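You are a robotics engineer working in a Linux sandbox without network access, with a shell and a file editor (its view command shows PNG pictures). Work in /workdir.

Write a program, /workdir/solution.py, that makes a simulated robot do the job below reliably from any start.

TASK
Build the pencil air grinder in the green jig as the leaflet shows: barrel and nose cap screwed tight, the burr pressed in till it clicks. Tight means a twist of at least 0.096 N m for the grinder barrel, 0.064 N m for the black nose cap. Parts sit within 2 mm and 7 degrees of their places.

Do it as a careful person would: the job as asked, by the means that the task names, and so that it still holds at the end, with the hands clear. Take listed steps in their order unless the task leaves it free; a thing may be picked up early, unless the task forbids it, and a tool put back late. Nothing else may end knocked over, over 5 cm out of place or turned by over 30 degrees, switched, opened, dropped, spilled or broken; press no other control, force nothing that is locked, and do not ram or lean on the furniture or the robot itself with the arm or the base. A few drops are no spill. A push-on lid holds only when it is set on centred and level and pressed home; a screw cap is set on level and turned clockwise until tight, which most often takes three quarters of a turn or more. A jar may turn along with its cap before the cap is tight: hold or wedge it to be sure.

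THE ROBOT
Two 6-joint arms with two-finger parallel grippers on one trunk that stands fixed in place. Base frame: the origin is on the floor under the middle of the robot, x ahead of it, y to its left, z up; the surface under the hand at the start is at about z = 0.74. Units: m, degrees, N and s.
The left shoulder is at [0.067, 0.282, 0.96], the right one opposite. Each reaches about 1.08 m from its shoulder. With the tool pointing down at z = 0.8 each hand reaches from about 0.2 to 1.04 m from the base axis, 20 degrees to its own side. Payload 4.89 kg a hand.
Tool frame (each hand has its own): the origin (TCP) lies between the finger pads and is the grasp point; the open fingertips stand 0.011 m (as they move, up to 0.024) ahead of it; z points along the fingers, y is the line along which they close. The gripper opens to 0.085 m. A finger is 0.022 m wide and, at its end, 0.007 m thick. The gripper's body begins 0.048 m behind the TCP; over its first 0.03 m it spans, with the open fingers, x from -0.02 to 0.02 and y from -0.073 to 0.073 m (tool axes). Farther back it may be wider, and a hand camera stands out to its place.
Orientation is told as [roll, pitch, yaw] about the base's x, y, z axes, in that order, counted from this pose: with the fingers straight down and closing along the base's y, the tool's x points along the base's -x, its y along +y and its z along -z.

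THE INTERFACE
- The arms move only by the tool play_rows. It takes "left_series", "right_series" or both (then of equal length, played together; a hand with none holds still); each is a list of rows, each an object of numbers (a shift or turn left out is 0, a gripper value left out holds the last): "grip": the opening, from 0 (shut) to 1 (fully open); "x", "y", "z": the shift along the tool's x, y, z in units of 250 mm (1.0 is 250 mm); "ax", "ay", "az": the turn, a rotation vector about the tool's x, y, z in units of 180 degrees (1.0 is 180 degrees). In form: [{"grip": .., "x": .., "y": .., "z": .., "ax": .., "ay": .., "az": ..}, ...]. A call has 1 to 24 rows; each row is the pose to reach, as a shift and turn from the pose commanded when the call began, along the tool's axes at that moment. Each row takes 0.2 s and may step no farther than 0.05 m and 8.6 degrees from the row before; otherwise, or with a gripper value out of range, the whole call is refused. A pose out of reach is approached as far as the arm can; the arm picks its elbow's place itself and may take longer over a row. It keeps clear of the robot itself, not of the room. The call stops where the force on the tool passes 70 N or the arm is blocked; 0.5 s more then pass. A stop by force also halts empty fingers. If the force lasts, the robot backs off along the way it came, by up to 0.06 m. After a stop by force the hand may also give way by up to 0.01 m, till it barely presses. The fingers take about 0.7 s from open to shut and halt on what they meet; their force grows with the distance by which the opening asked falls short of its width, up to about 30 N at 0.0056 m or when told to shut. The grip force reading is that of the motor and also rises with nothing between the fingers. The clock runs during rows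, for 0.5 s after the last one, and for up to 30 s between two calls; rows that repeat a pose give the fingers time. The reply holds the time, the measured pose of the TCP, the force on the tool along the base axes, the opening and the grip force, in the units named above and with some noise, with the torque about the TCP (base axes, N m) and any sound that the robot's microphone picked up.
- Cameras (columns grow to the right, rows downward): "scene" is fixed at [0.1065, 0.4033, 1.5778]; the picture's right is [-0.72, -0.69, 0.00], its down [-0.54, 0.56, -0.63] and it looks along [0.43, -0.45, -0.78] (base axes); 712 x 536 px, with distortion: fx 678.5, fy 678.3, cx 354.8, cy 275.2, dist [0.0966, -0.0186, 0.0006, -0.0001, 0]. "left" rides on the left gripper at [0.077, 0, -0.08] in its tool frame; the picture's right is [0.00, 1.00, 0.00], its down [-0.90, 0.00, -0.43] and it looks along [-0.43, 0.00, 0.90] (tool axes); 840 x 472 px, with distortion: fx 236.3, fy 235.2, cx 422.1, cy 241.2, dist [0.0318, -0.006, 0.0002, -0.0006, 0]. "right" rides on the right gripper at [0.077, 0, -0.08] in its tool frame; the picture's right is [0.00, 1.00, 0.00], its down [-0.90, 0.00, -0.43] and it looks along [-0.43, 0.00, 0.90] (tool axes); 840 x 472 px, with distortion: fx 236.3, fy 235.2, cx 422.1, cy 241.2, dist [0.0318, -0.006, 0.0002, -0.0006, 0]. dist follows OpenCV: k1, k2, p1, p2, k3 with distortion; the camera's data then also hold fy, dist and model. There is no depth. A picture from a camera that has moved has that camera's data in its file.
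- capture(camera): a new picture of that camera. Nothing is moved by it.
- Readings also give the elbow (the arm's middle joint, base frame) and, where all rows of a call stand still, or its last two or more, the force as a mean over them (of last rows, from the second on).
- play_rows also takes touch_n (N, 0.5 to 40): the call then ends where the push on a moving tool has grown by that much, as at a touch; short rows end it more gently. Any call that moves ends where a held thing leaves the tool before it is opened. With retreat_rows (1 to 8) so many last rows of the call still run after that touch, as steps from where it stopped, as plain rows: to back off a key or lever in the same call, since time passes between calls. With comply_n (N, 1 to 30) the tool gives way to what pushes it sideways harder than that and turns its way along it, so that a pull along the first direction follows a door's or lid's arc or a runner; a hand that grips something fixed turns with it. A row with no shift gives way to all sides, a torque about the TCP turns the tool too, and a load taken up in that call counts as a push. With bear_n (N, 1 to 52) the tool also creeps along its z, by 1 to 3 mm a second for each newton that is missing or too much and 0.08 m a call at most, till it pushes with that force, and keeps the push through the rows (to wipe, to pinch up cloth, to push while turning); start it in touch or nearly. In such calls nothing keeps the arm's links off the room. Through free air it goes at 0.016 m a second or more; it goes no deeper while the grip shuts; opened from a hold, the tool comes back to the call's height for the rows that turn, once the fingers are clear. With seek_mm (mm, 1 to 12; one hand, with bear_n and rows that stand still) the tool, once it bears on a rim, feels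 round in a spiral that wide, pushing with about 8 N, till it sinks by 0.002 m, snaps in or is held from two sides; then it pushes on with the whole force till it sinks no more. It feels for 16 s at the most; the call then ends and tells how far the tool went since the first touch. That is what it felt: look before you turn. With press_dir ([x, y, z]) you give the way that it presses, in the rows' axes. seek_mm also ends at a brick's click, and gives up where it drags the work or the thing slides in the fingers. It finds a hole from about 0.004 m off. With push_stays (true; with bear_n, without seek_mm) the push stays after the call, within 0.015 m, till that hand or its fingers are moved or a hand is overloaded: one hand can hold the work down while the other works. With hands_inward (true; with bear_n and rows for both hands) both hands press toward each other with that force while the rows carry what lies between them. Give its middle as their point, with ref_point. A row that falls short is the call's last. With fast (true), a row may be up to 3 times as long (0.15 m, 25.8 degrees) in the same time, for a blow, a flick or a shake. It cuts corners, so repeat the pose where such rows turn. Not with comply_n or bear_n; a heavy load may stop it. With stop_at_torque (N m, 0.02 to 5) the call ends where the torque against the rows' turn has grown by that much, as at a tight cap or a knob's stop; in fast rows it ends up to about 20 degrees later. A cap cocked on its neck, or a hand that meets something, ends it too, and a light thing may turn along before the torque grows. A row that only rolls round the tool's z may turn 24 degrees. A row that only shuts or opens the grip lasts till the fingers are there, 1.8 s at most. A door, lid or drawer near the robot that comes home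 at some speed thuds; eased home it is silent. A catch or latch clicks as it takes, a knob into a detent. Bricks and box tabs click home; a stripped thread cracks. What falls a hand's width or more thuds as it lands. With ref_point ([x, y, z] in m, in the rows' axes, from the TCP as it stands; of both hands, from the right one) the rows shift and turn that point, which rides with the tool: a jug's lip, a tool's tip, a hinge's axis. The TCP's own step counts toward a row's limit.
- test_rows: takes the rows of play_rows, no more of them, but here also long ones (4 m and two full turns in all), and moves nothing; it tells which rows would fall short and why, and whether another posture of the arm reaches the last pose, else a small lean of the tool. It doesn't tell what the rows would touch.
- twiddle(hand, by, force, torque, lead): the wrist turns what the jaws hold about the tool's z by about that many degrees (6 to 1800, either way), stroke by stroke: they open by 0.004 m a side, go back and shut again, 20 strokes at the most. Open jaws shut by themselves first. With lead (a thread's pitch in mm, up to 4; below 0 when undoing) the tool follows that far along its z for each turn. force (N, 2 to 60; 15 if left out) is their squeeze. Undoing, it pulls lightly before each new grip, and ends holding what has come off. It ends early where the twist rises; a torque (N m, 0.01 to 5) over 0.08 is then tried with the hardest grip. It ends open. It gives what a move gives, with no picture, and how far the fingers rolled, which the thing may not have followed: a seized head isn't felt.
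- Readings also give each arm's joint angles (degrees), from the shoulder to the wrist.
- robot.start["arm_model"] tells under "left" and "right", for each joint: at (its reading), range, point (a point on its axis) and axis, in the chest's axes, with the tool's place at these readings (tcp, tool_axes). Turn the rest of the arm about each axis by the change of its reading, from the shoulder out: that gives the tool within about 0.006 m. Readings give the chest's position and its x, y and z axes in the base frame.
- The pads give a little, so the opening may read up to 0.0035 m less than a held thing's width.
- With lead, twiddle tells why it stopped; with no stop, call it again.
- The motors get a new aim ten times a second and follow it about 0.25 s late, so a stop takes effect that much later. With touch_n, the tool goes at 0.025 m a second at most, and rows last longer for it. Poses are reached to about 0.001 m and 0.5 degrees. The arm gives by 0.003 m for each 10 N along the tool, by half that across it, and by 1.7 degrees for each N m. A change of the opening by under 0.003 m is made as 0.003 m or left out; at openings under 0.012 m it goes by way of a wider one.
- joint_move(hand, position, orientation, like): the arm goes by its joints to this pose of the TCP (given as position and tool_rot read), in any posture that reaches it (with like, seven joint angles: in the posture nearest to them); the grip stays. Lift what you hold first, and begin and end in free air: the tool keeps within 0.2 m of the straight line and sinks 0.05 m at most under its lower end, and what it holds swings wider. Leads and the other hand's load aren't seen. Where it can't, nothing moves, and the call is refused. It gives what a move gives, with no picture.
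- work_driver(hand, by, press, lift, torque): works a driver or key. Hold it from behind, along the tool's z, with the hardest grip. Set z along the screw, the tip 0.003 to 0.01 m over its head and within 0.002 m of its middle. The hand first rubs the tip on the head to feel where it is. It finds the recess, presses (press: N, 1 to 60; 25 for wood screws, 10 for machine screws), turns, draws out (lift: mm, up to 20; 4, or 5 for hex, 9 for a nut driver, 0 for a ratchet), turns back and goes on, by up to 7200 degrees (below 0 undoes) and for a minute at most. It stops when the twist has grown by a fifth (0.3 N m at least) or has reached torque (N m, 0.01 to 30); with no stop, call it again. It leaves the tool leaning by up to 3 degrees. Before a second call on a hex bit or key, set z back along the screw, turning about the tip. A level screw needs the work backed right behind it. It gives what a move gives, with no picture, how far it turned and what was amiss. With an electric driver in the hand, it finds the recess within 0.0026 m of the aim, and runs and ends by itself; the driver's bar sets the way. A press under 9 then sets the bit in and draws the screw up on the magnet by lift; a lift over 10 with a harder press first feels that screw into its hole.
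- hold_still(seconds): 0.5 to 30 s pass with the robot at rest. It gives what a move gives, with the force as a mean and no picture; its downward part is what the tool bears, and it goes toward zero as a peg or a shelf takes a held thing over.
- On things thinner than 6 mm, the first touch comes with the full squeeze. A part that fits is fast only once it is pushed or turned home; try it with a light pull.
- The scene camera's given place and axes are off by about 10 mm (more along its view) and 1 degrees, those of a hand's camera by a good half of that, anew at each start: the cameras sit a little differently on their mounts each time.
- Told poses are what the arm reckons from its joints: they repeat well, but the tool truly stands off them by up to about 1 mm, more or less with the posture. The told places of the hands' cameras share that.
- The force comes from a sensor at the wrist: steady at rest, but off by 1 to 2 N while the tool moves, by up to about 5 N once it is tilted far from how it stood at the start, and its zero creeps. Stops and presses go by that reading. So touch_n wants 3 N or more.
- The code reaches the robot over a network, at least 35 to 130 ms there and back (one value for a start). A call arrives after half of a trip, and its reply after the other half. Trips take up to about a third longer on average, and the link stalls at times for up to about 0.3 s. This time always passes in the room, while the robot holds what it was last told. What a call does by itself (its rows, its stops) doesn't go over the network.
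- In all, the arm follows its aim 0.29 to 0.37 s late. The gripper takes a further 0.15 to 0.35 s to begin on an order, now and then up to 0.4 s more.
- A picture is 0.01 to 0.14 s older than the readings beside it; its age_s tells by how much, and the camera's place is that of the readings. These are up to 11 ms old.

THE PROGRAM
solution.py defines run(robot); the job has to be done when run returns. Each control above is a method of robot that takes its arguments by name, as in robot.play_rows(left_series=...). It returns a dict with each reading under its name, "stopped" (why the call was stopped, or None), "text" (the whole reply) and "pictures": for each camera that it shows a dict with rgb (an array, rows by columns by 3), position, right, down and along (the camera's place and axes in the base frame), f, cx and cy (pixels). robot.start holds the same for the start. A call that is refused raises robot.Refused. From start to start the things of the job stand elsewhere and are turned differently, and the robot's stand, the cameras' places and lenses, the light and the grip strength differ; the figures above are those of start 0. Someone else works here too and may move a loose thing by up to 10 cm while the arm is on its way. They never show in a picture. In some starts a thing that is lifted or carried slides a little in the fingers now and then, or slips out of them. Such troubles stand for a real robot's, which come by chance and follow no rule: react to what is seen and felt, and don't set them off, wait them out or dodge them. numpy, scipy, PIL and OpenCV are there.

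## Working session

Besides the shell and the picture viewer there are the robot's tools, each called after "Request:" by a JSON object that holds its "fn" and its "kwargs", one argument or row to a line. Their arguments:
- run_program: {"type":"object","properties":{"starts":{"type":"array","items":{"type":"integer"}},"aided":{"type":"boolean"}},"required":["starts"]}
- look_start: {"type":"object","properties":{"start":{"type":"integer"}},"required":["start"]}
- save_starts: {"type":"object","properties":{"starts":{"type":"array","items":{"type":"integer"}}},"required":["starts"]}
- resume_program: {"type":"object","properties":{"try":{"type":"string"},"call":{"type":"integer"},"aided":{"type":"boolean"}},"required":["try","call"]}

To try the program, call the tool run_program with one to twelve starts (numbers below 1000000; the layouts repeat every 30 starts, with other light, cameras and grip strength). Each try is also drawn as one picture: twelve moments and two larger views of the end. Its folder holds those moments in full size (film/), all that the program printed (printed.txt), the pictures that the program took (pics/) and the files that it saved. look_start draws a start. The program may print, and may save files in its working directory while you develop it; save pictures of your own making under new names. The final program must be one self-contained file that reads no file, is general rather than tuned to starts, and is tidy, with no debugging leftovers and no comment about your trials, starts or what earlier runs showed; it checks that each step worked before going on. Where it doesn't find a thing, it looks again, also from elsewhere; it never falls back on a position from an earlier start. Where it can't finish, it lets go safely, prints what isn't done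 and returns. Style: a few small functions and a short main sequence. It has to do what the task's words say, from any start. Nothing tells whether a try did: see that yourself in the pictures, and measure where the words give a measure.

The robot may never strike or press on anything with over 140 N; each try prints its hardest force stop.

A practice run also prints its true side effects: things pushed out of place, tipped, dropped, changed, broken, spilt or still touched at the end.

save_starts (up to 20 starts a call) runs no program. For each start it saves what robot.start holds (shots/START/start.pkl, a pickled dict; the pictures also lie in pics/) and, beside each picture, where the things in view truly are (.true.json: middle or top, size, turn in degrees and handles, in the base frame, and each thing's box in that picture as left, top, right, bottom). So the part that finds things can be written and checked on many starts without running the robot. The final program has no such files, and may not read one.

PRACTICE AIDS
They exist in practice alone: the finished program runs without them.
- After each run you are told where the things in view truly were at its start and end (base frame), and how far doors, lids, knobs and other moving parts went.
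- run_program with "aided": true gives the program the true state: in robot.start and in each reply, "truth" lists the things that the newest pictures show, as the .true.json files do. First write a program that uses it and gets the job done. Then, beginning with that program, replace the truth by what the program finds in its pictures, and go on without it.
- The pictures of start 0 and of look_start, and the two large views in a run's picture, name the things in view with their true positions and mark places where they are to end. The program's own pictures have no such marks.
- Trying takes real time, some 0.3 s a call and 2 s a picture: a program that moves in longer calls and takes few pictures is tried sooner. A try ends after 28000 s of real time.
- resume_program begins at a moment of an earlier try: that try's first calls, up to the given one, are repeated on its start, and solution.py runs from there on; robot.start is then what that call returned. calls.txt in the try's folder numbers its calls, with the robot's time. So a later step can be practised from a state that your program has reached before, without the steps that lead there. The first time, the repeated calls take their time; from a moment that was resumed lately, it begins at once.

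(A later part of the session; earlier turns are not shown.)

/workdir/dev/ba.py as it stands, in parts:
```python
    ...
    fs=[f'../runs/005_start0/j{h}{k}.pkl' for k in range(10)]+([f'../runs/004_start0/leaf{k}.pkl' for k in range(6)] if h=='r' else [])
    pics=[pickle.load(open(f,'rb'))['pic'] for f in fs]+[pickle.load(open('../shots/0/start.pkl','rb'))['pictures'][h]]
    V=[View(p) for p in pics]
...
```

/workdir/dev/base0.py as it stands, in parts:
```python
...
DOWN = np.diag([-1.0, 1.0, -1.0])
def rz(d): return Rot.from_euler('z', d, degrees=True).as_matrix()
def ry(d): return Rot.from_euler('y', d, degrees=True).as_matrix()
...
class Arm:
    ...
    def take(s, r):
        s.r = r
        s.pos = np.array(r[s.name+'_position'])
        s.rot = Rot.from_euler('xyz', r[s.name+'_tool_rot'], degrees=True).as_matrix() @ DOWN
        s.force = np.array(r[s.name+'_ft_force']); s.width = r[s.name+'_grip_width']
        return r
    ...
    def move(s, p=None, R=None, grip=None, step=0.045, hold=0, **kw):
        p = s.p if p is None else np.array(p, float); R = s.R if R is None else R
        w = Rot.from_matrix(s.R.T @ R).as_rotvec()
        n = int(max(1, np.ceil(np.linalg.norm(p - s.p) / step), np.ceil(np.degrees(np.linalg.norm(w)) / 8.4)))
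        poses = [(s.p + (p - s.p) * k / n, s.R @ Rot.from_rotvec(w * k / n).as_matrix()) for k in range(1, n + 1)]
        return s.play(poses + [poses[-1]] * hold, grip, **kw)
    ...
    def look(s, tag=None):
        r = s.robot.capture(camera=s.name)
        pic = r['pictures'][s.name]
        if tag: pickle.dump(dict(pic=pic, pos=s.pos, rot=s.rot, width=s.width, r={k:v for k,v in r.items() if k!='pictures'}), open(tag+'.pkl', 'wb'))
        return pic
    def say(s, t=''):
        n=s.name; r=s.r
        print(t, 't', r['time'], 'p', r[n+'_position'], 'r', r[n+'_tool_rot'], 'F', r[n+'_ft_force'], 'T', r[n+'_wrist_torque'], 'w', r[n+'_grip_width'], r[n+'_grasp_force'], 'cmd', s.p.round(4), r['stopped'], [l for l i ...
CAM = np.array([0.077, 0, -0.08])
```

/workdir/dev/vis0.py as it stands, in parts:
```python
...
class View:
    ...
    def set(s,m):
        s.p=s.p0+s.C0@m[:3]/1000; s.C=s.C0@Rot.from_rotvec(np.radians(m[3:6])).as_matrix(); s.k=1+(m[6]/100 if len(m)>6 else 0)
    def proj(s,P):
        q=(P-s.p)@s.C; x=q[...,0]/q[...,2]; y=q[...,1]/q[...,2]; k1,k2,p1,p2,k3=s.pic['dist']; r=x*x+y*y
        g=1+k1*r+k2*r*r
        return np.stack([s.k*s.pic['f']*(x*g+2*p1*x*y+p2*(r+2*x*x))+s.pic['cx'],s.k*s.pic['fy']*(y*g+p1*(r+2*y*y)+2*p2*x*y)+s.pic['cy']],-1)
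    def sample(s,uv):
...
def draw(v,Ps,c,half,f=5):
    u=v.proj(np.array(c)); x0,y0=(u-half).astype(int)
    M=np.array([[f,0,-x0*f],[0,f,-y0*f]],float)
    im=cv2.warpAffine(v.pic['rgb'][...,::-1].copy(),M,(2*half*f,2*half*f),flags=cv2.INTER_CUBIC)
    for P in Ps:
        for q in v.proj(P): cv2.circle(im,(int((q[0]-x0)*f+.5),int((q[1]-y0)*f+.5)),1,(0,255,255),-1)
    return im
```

```bash
cd /workdir/dev; sed -i "s/\['pictures'\]\[h\]/['pictures'][{'r':'right','l':'left'}[h]]/" ba.py; python3 ba.py
```

```text
r 6 [ 4.263 -1.035 -3.065  0.311  0.805  0.289] 4575 0.1686576871387878
r 7 [ 4.293 -0.955 -2.552  0.338  0.799  0.288 -0.291] 4575 0.16578450101972828
r 9 [ 3.908 -1.264 -2.919  0.362  0.759  0.294 -0.05  -0.664 -0.498] 4575 0.15169361207926296
l 6 [ 1.696 -0.684  6.64  -0.197  0.566 -0.391] 1716 0.18278539404482813
l 7 [ 1.694 -0.676  6.656 -0.194  0.567 -0.391 -0.028] 1716 0.1835769322654573
l 9 [ 1.482 -0.638  6.723 -0.225  0.521 -0.358  0.019 -0.481  0.217] 1716 0.1837960371265876
```

```bash
cd /workdir; cat > dev/e3.py <<'E'
def run(robot):
    A = Arm(robot, 'right'); L = Arm(robot, 'left')
    L.move([0.45, 0.6, 1.06])
    def view(tgt, yaw, elev, dist, tag, pitch=55):
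        R = rz(yaw) @ ry(-pitch) @ DOWN
        d = rz(yaw) @ np.array([np.sin(np.radians(elev)), 0, -np.cos(np.radians(elev))])
        p = np.array(tgt) - d * dist - R @ CAM
        A.move([p[0], p[1], 0.92], R); A.move(p, hold=3); A.look(tag); A.move([p[0], p[1], 0.92])
    view([0.417, -0.132, 0.769], -18, 55, .09, 'cap')
    view([0.435, -0.079, 0.775], -18, 55, .07, 'burr')
    view([0.451, -0.027, 0.765], -18, 50, .08, 'bearing')
    view([0.544, 0.066, 0.775], 20, 58, .085, 'stem')
    view([0.653, 0.056, 0.747], 40, 52, .11, 'red')
    view([0.51, 0.163, 0.763], 62, 48, .1, 'seal')
    view([0.503, 0.288, 0.775], 32, 55, .09, 'liner')
    A.move([0.4, 0.08, 0.92], DOWN)
    for w in (0.085, 0.05, 0.035, 0.02, 0.008, 0.0):
        A.move([0.4, 0.08, 0.772], grip=w, hold=3); A.say('above')
        A.move([0.4, 0.08, 0.748], step=0.001, touch_n=3); A.say(f'touch{w}')
        A.take(robot.hold_still(seconds=0.5)); A.say('still')
        A.move([0.4, 0.08, 0.78])
E
cat dev/base0.py dev/e3.py > solution.py
```

```text
(no output)
```

Request:
{"fn": "run_program", "kwargs": {
  "starts": [0],
  "aided": true
}}

```text
start 0: the program ran to its end; ended at 79 s after 54 calls; force stops 0; side effects: none; picture: runs/006_start0/film.png
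truly, at the start (base frame, m): inlet stem middle [0.544, 0.066, 0.772], turned -69.0 degrees; green seal middle [0.452, 0.257, 0.763], turned -58.0 degrees; ribbed throttle sleeve middle [0.532, 0.241, 0.771], turned -58.0 degrees; green seal middle [0.51, 0.163, 0.763], turned -58.0 degrees; red end plate middle [0.653, 0.056, 0.747], turned -12.0 degrees; vaned rotor middle [0.561, 0.194, 0.793], turned -58.0 degrees; brass liner middle [0.503, 0.288, 0.775], turned -58.0 degrees; blue-sealed bearing middle [0.451, -0.027, 0.765], turned -108.0 degrees; white silencer middle [0.508, -0.046, 0.768], turned -108.0 degrees; grinder barrel middle [0.475, -0.15, 0.797], turned -108.0 degrees; black nose cap middle [0.417, -0.132, 0.769], turned -108.0 degrees; golden burr middle [0.435, -0.079, 0.772], turned -108.0 degrees; right parts board middle [0.463, -0.089, 0.752], turned -108.0 degrees; left parts board middle [0.506, 0.225, 0.752], turned -58.0 degrees; leaflet middle [0.854, -0.045, 0.873], turned -86.0 degrees
truly, at the end (base frame, m): inlet stem middle [0.544, 0.066, 0.772], turned -69.0 degrees; green seal middle [0.452, 0.257, 0.763], turned -58.0 degrees; ribbed throttle sleeve middle [0.532, 0.241, 0.771], turned -58.0 degrees; green seal middle [0.51, 0.163, 0.763], turned -58.0 degrees; red end plate middle [0.653, 0.056, 0.747], turned -12.0 degrees; vaned rotor middle [0.561, 0.194, 0.793], turned -58.0 degrees; brass liner middle [0.503, 0.288, 0.775], turned -58.0 degrees; blue-sealed bearing middle [0.451, -0.027, 0.765], turned -108.0 degrees; white silencer middle [0.508, -0.046, 0.768], turned -108.0 degrees; grinder barrel middle [0.52, -0.177, 0.757], turned -124.0 degrees; black nose cap middle [0.418, -0.132, 0.769], turned -108.0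 degrees; golden burr middle [0.434, -0.079, 0.772], turned -108.0 degrees; left parts board middle [0.506, 0.225, 0.752], turned -58.0 degrees; right parts board middle [0.463, -0.089, 0.752], turned -108.0 degrees
l got ["right joints allow a turn about the tool's z of: [130.0, -210.0]", "stopped in row 11 (right hand): the force on the tool changed by as much as was asked; the commanded pose now lies on the row's line, as far along as the tool got"]
still t 65.2 p [0.3998, 0.08, 0.764] r [-0.1, 0.1, 0.0] F [0.1, 0.0, 0.4] T [0.01, 0.03, 0.01] w 0.0205 0.1 cmd [0.3998 0.08   0.764 ] None []
above t 67.7 p [0.3998, 0.0799, 0.7726] r [-0.1, 0.1, 0.0] F [0.4, 0.0, 0.0] T [0.0, 0.07, 0.01] w 0.0089 0.1 cmd [0.4   0.08  0.772] None ["right joints allow a turn about the tool's z of: [130.0, -210.0]"]
STOP stopped in row 11 (right hand): the force on the tool changed by as much as was asked; the commanded pose now lies on the row's line, as far along as the tool got
touch0.008 t 70.6 p [0.3996, 0.0798, 0.7642] r [-0.1, 0.1, 0.0] F [0.0, -0.3, 0.7] T [0.04, -0.01, 0.03] w 0.0083 0.1 cmd [0.3996 0.0798 0.7642] stopped in row 11 (right hand): the force on the tool changed by as much as was asked; the commanded pose now lies on the row's line, as far along as the tool got ["right joints allow a turn about the tool's z of: [130.0, -210.0]", "stopped in row 11 (right hand): the force on the tool changed by as much as was asked; the commanded pose now lies on the row's line, as far along as the tool got"]
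still t 71.7 p [0.3996, 0.0798, 0.7642] r [-0.1, 0.1, 0.0] F [0.3, 0.0, 0.2] T [0.01, 0.03, 0.03] w 0.0089 0.2 cmd [0.3996 0.0798 0.7642] None []
above t 74.3 p [0.4012, 0.08, 0.7725] r [-0.1, 0.1, 0.0] F [0.3, 0.0, 0.3] T [0.0, 0.04, 0.01] w 0.0 24.8 cmd [0.4   0.08  0.772] None ["right joints allow a turn about the tool's z of: [130.0, -210.0]"]
STOP stopped in row 11 (right hand): the force on the tool changed by as much as was asked; the commanded pose now lies on the row's line, as far along as the tool got
touch0.0 t 77.2 p [0.4011, 0.08, 0.7638] r [-0.1, 0.1, 0.0] F [0.1, 0.2, 1.2] T [-0.03, -0.02, 0.01] w 0.0 23.7 cmd [0.4011 0.08   0.7638] stopped in row 11 (right hand): the force on the tool changed by as much as was asked; the commanded pose now lies on the row's line, as far along as the tool got ["right joints allow a turn about the tool's z of: [130.0, -210.0]", "stopped in row 11 (right hand): the force on the tool changed by as much as was asked; the commanded pose now lies on the row's line, as far along as the tool got"]
still t 78.3 p [0.4011, 0.08, 0.7638] r [-0.1, 0.1, 0.0] F [0.1, 0.1, 0.6] T [-0.02, 0.0, 0.01] w 0.0 23.7 cmd [0.4011 0.08   0.7638] None []
```

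```bash
cd /workdir; grep -E "^still" runs/006_start0/printed.txt | cut -c1-135; cd dev; sed -i "s/+s.pic\['cx'\]/+s.pic['cx']-.5/; s/+s.pic\['cy'\]/+s.pic['cy']-.5/" vis0.py; python3 - <<'E'
from vis0 import *
ims=[]
for t,c,h,f in [('cap',[0.417,-0.132,0.769],50,5),('burr',[0.435,-0.079,0.775],83,3),('bearing',[0.451,-0.027,0.765],50,5),('stem',[0.544,0.066,0.775],125,2),('red',[0.653,0.056,0.747],31,8),('seal',[0.51,0.163,0.763],50,5),('seal',[0.561,0.194,0.793],83,3),('liner',[0.515,0.265,0.775],83,3)]:
    v=View(pickle.load(open(f'../runs/006_start0/{t}.pkl','rb'))['pic']); v.set(np.array([3.9,-1.26,-2.9,.36,.76,.29]))
    ims.append(cv2.resize(draw(v,[],c,h,f)[::-1,::-1],(480,480)))
cv2.imwrite('../pics/a.png',np.vstack([np.hstack(ims[:4]),np.hstack(ims[4:])]))
E
```

```text
still t 45.4 p [0.3998, 0.0799, 0.7508] r [-0.1, 0.0, 0.0] F [-0.1, -0.1, 0.4] T [0.04, -0.02, 0.02] w 0.0851 0.9 cmd [0.3998 0.0799 0.
still t 52.3 p [0.4, 0.0804, 0.761] r [-0.1, 0.0, 0.0] F [-0.1, -0.2, 0.6] T [0.03, -0.01, 0.02] w 0.0505 0.1 cmd [0.4001 0.0804 0.761 
still t 59.0 p [0.3999, 0.08, 0.763] r [-0.1, 0.0, 0.0] F [0.0, 0.0, 0.4] T [0.0, 0.0, 0.01] w 0.0353 0.0 cmd [0.3999 0.08   0.763 ] No
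still t 65.2 p [0.3998, 0.08, 0.764] r [-0.1, 0.1, 0.0] F [0.1, 0.0, 0.4] T [0.01, 0.03, 0.01] w 0.0205 0.1 cmd [0.3998 0.08   0.764 ] 
still t 71.7 p [0.3996, 0.0798, 0.7642] r [-0.1, 0.1, 0.0] F [0.3, 0.0, 0.2] T [0.01, 0.03, 0.03] w 0.0089 0.2 cmd [0.3996 0.0798 0.764
still t 78.3 p [0.4011, 0.08, 0.7638] r [-0.1, 0.1, 0.0] F [0.1, 0.1, 0.6] T [-0.02, 0.0, 0.01] w 0.0 23.7 cmd [0.4011 0.08   0.7638] N
```

View /workdir/pics/a.png

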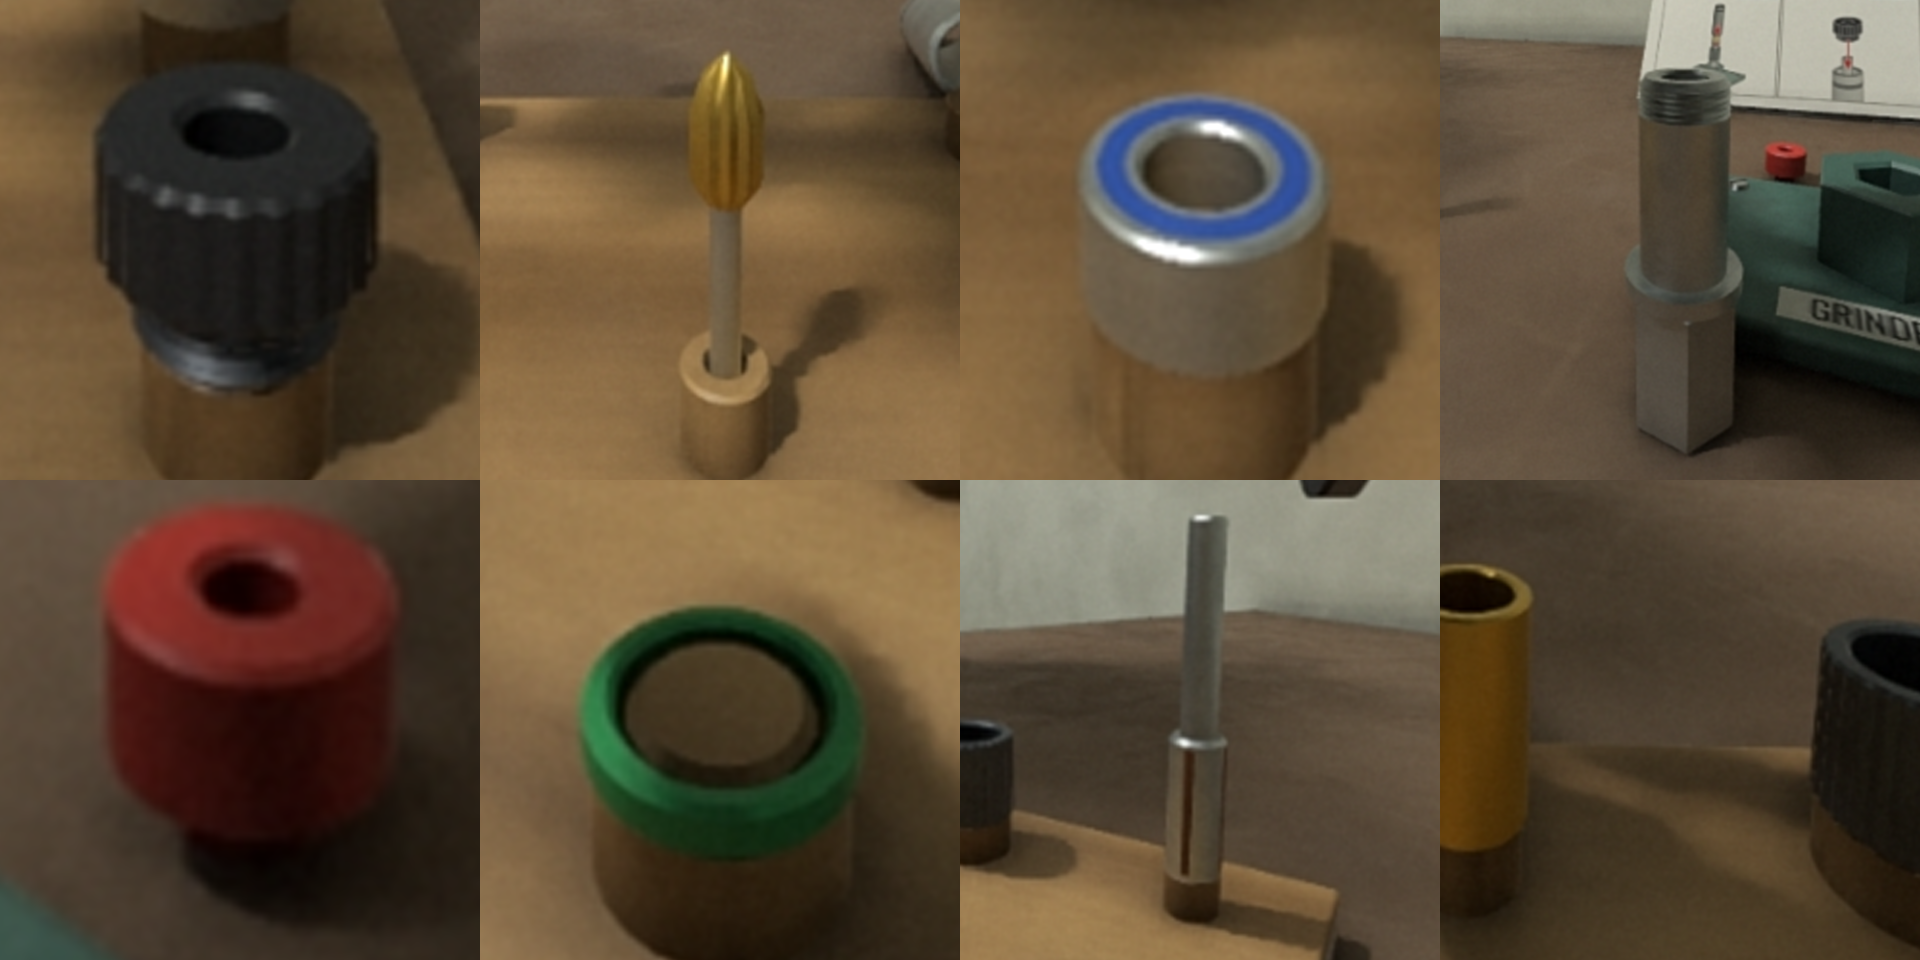

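```bash
cd /workdir/dev; cat > dims.py <<'E'
from vis0 import *
m=np.array([3.9,-1.26,-2.9,.36,.76,.29])
def load(f):
    v=View(pickle.load(open('../runs/'+f+'.pkl','rb'))['pic']); v.set(m); return v
ims=[]
for t,c,z0 in [('006_start0/cap',[0.417,-0.132],.761),('006_start0/burr',[0.435,-0.079],.752),('006_start0/bearing',[0.451,-0.027],.761),('006_start0/stem',[0.544,0.066],.74),('006_start0/red',[0.653,0.056],.74),('006_start0/seal',[0.561,0.194],.755),('006_start0/liner',[0.503,0.288],.761)]:
    v=load(t); c=np.r_[c,z0]; d=c-v.p; d[2]=0; d/=np.linalg.norm(d); s=np.array([d[1],-d[0],0])
    X,Z=np.meshgrid(np.arange(-13,13,.1),np.arange(80,-12,-.1))
    u=v.proj(c+X[...,None]/1000*s+Z[...,None]/1000*np.array([0,0,1])).astype(np.float32)
    im=cv2.remap(v.pic['rgb'][...,::-1].copy(),u[...,0],u[...,1],cv2.INTER_CUBIC); im=(255*(im/255.)**.7).astype(np.uint8)
    for z in range(-10,80,2):
        for x in range(-12,13,2): cv2.circle(im,(130+x*10,800-z*10),2 if z%10==0 and x%10==0 else 1,(255,255,0),-1)
        if z%10==0: cv2.putText(im,str(z),(0,800-z*10),0,.5,(255,255,255),1)
    ims.append(im)
cv2.imwrite('../pics/a.png',np.hstack(ims))
ims=[]
for t,c in [('006_start0/cap',[0.417,-0.132,.777]),('006_start0/bearing',[0.451,-0.027,.769]),('004_start0/jig',[0.544,0.066,.804]),('006_start0/red',[0.653,0.056,.754]),('006_start0/seal',[0.51,0.163,.765]),('006_start0/liner',[0.503,0.288,.789]),('006_start0/liner',[0.532,0.241,.781]),('004_start0/rb',[0.475,-0.15,.834]),('004_start0/jig',[0.508,-0.046,.775]),('004_start0/lb',[0.561,0.194,.831]),('005_start0/jr6',[0.5983,0.0247,.770]),('006_start0/red',[0.5983,0.0247,.770])]:
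    v=load(t); X,Y=np.meshgrid(np.arange(-15,15,.1),np.arange(15,-15,-.1))
    u=v.proj(np.array(c)+np.stack([Y,-X,0*X],-1)/1000).astype(np.float32)
    im=cv2.remap(v.pic['rgb'][...,::-1].copy(),u[...,0],u[...,1],cv2.INTER_CUBIC); im=(255*(im/255.)**.7).astype(np.uint8)
    for z in range(-14,15,2):
        for x in range(-14,15,2): cv2.circle(im,(150+x*10,150-z*10),2 if z%10==0 and x%10==0 else 1,(255,255,0),-1)
    ims.append(im)
cv2.imwrite('../pics/b.png',np.vstack([np.hstack(ims[:6]),np.hstack(ims[6:])]))
E
python3 dims.py
```

```text
(no output)
```

View /workdir/pics/a.png

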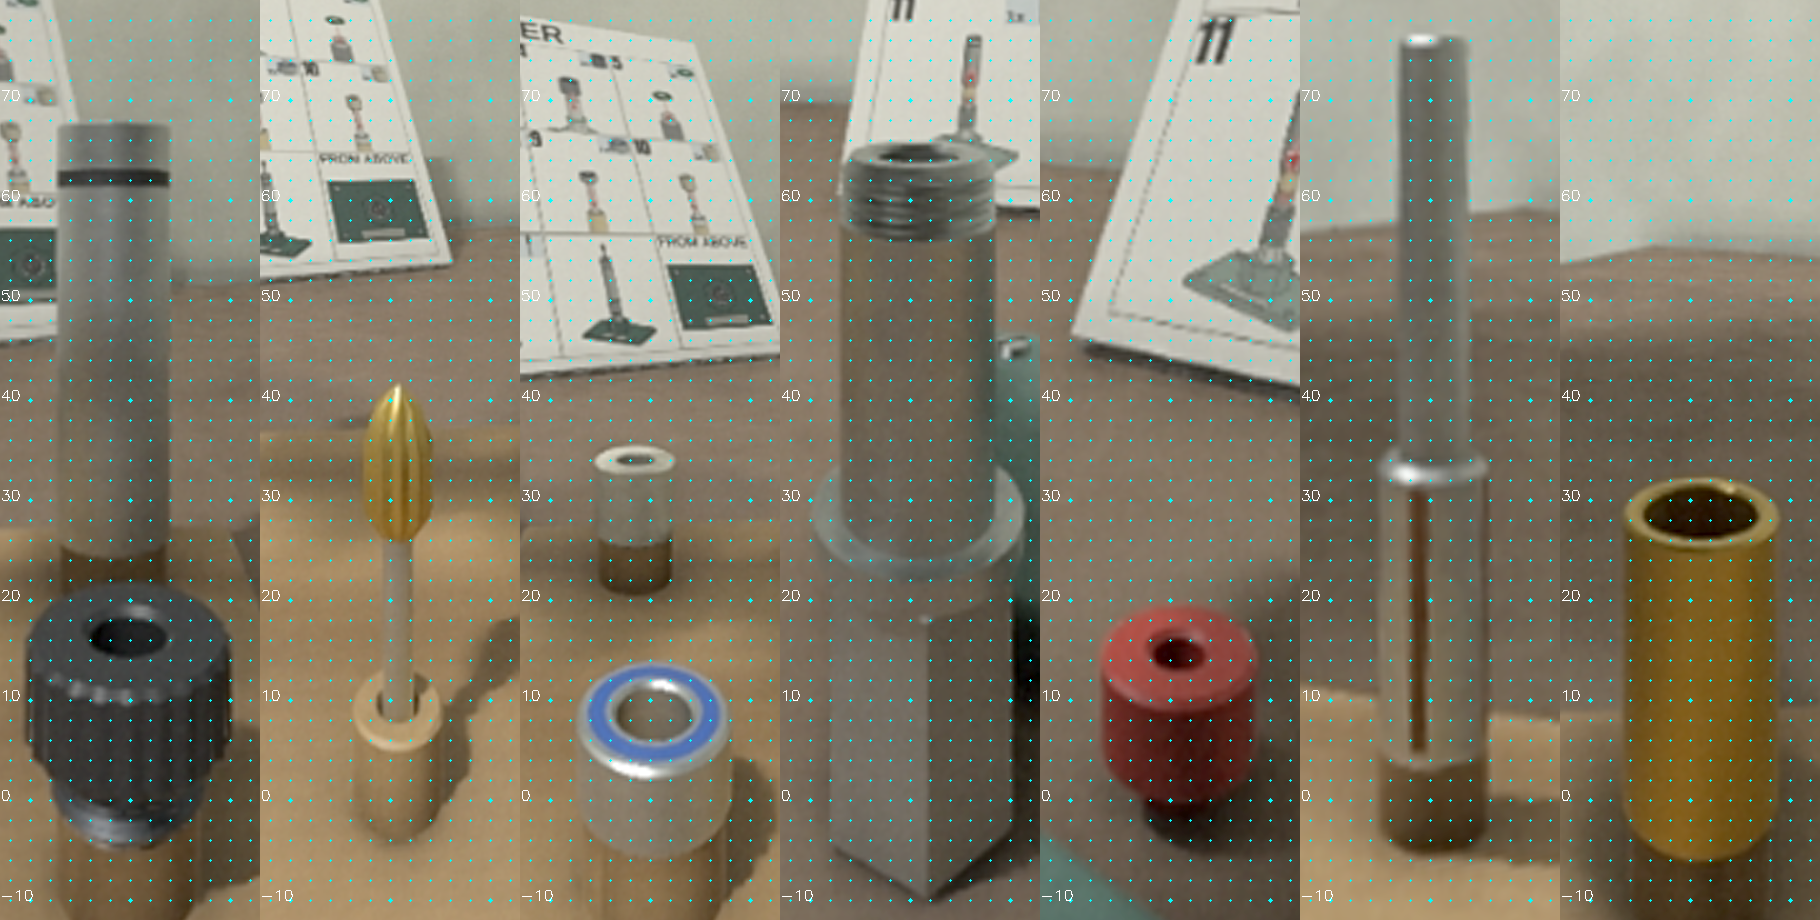

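View /workdir/pics/b.png

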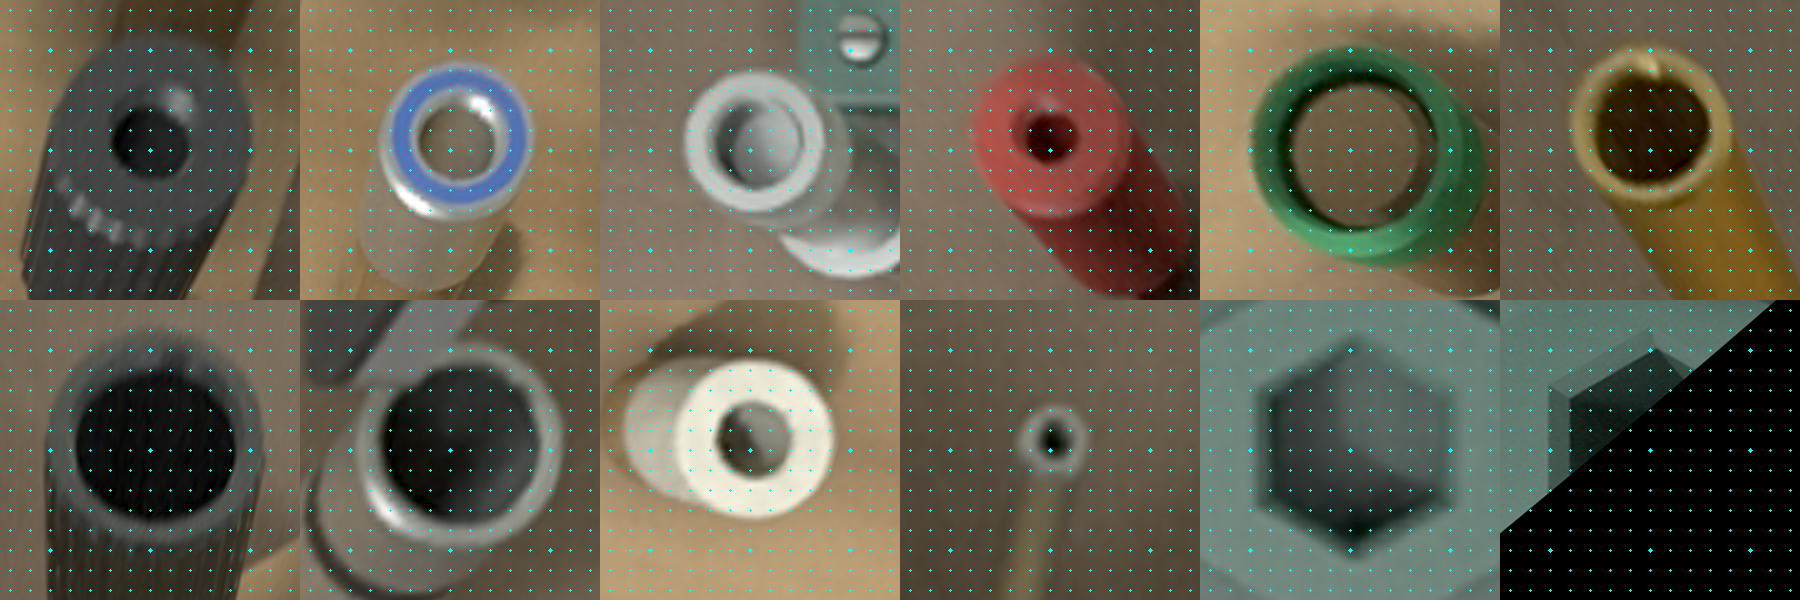

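```bash
cd /workdir/dev; cat > col.py <<'E'
from vis0 import *
X,Y=np.meshgrid(np.arange(1.0,.25,-.002),np.arange(.45,-.45,-.002),indexing='ij')
rows=[]
for s,h in [(1,'left'),(7,'right'),(11,'left'),(14,'left'),(15,'left'),(27,'right'),(19,'left'),(9,'right')]:
    v=View(pickle.load(open(f'../shots/{s}/start.pkl','rb'))['pictures'][h])
    u=v.proj(np.stack([X,Y,0*X+.748],-1)).astype(np.float32)
    im=cv2.remap(v.pic['rgb'],u[...,0],u[...,1],cv2.INTER_LINEAR); ok=im.sum(2)>0
    L=np.log(cv2.GaussianBlur(im.astype(np.float32),(0,0),.7)+4)
    F=np.stack([L[...,0]-L[...,1],L[...,1]-L[...,2],L.mean(2)],-1)
    med=np.median(F[ok&(X<.75)],0); print(s,med)
    F-=med
    c=np.stack([128-F[...,1]*300,128-F[...,0]*150+F[...,1]*100,128+F[...,0]*300+F[...,1]*100],-1).clip(0,255).astype(np.uint8)
    rows.append(np.vstack([im[...,::-1],c]))
cv2.imwrite('../pics/a.png',np.vstack([np.hstack(rows[:4]),np.hstack(rows[4:])]))
E
python3 col.py
```

```text
1 [0.176 0.167 4.42 ]
7 [0.14  0.209 4.342]
11 [0.154 0.176 4.431]
14 [0.212 0.27  4.483]
15 [0.205 0.288 4.505]
27 [0.197 0.27  4.472]
19 [0.099 0.205 4.287]
9 [0.184 0.231 4.391]
```

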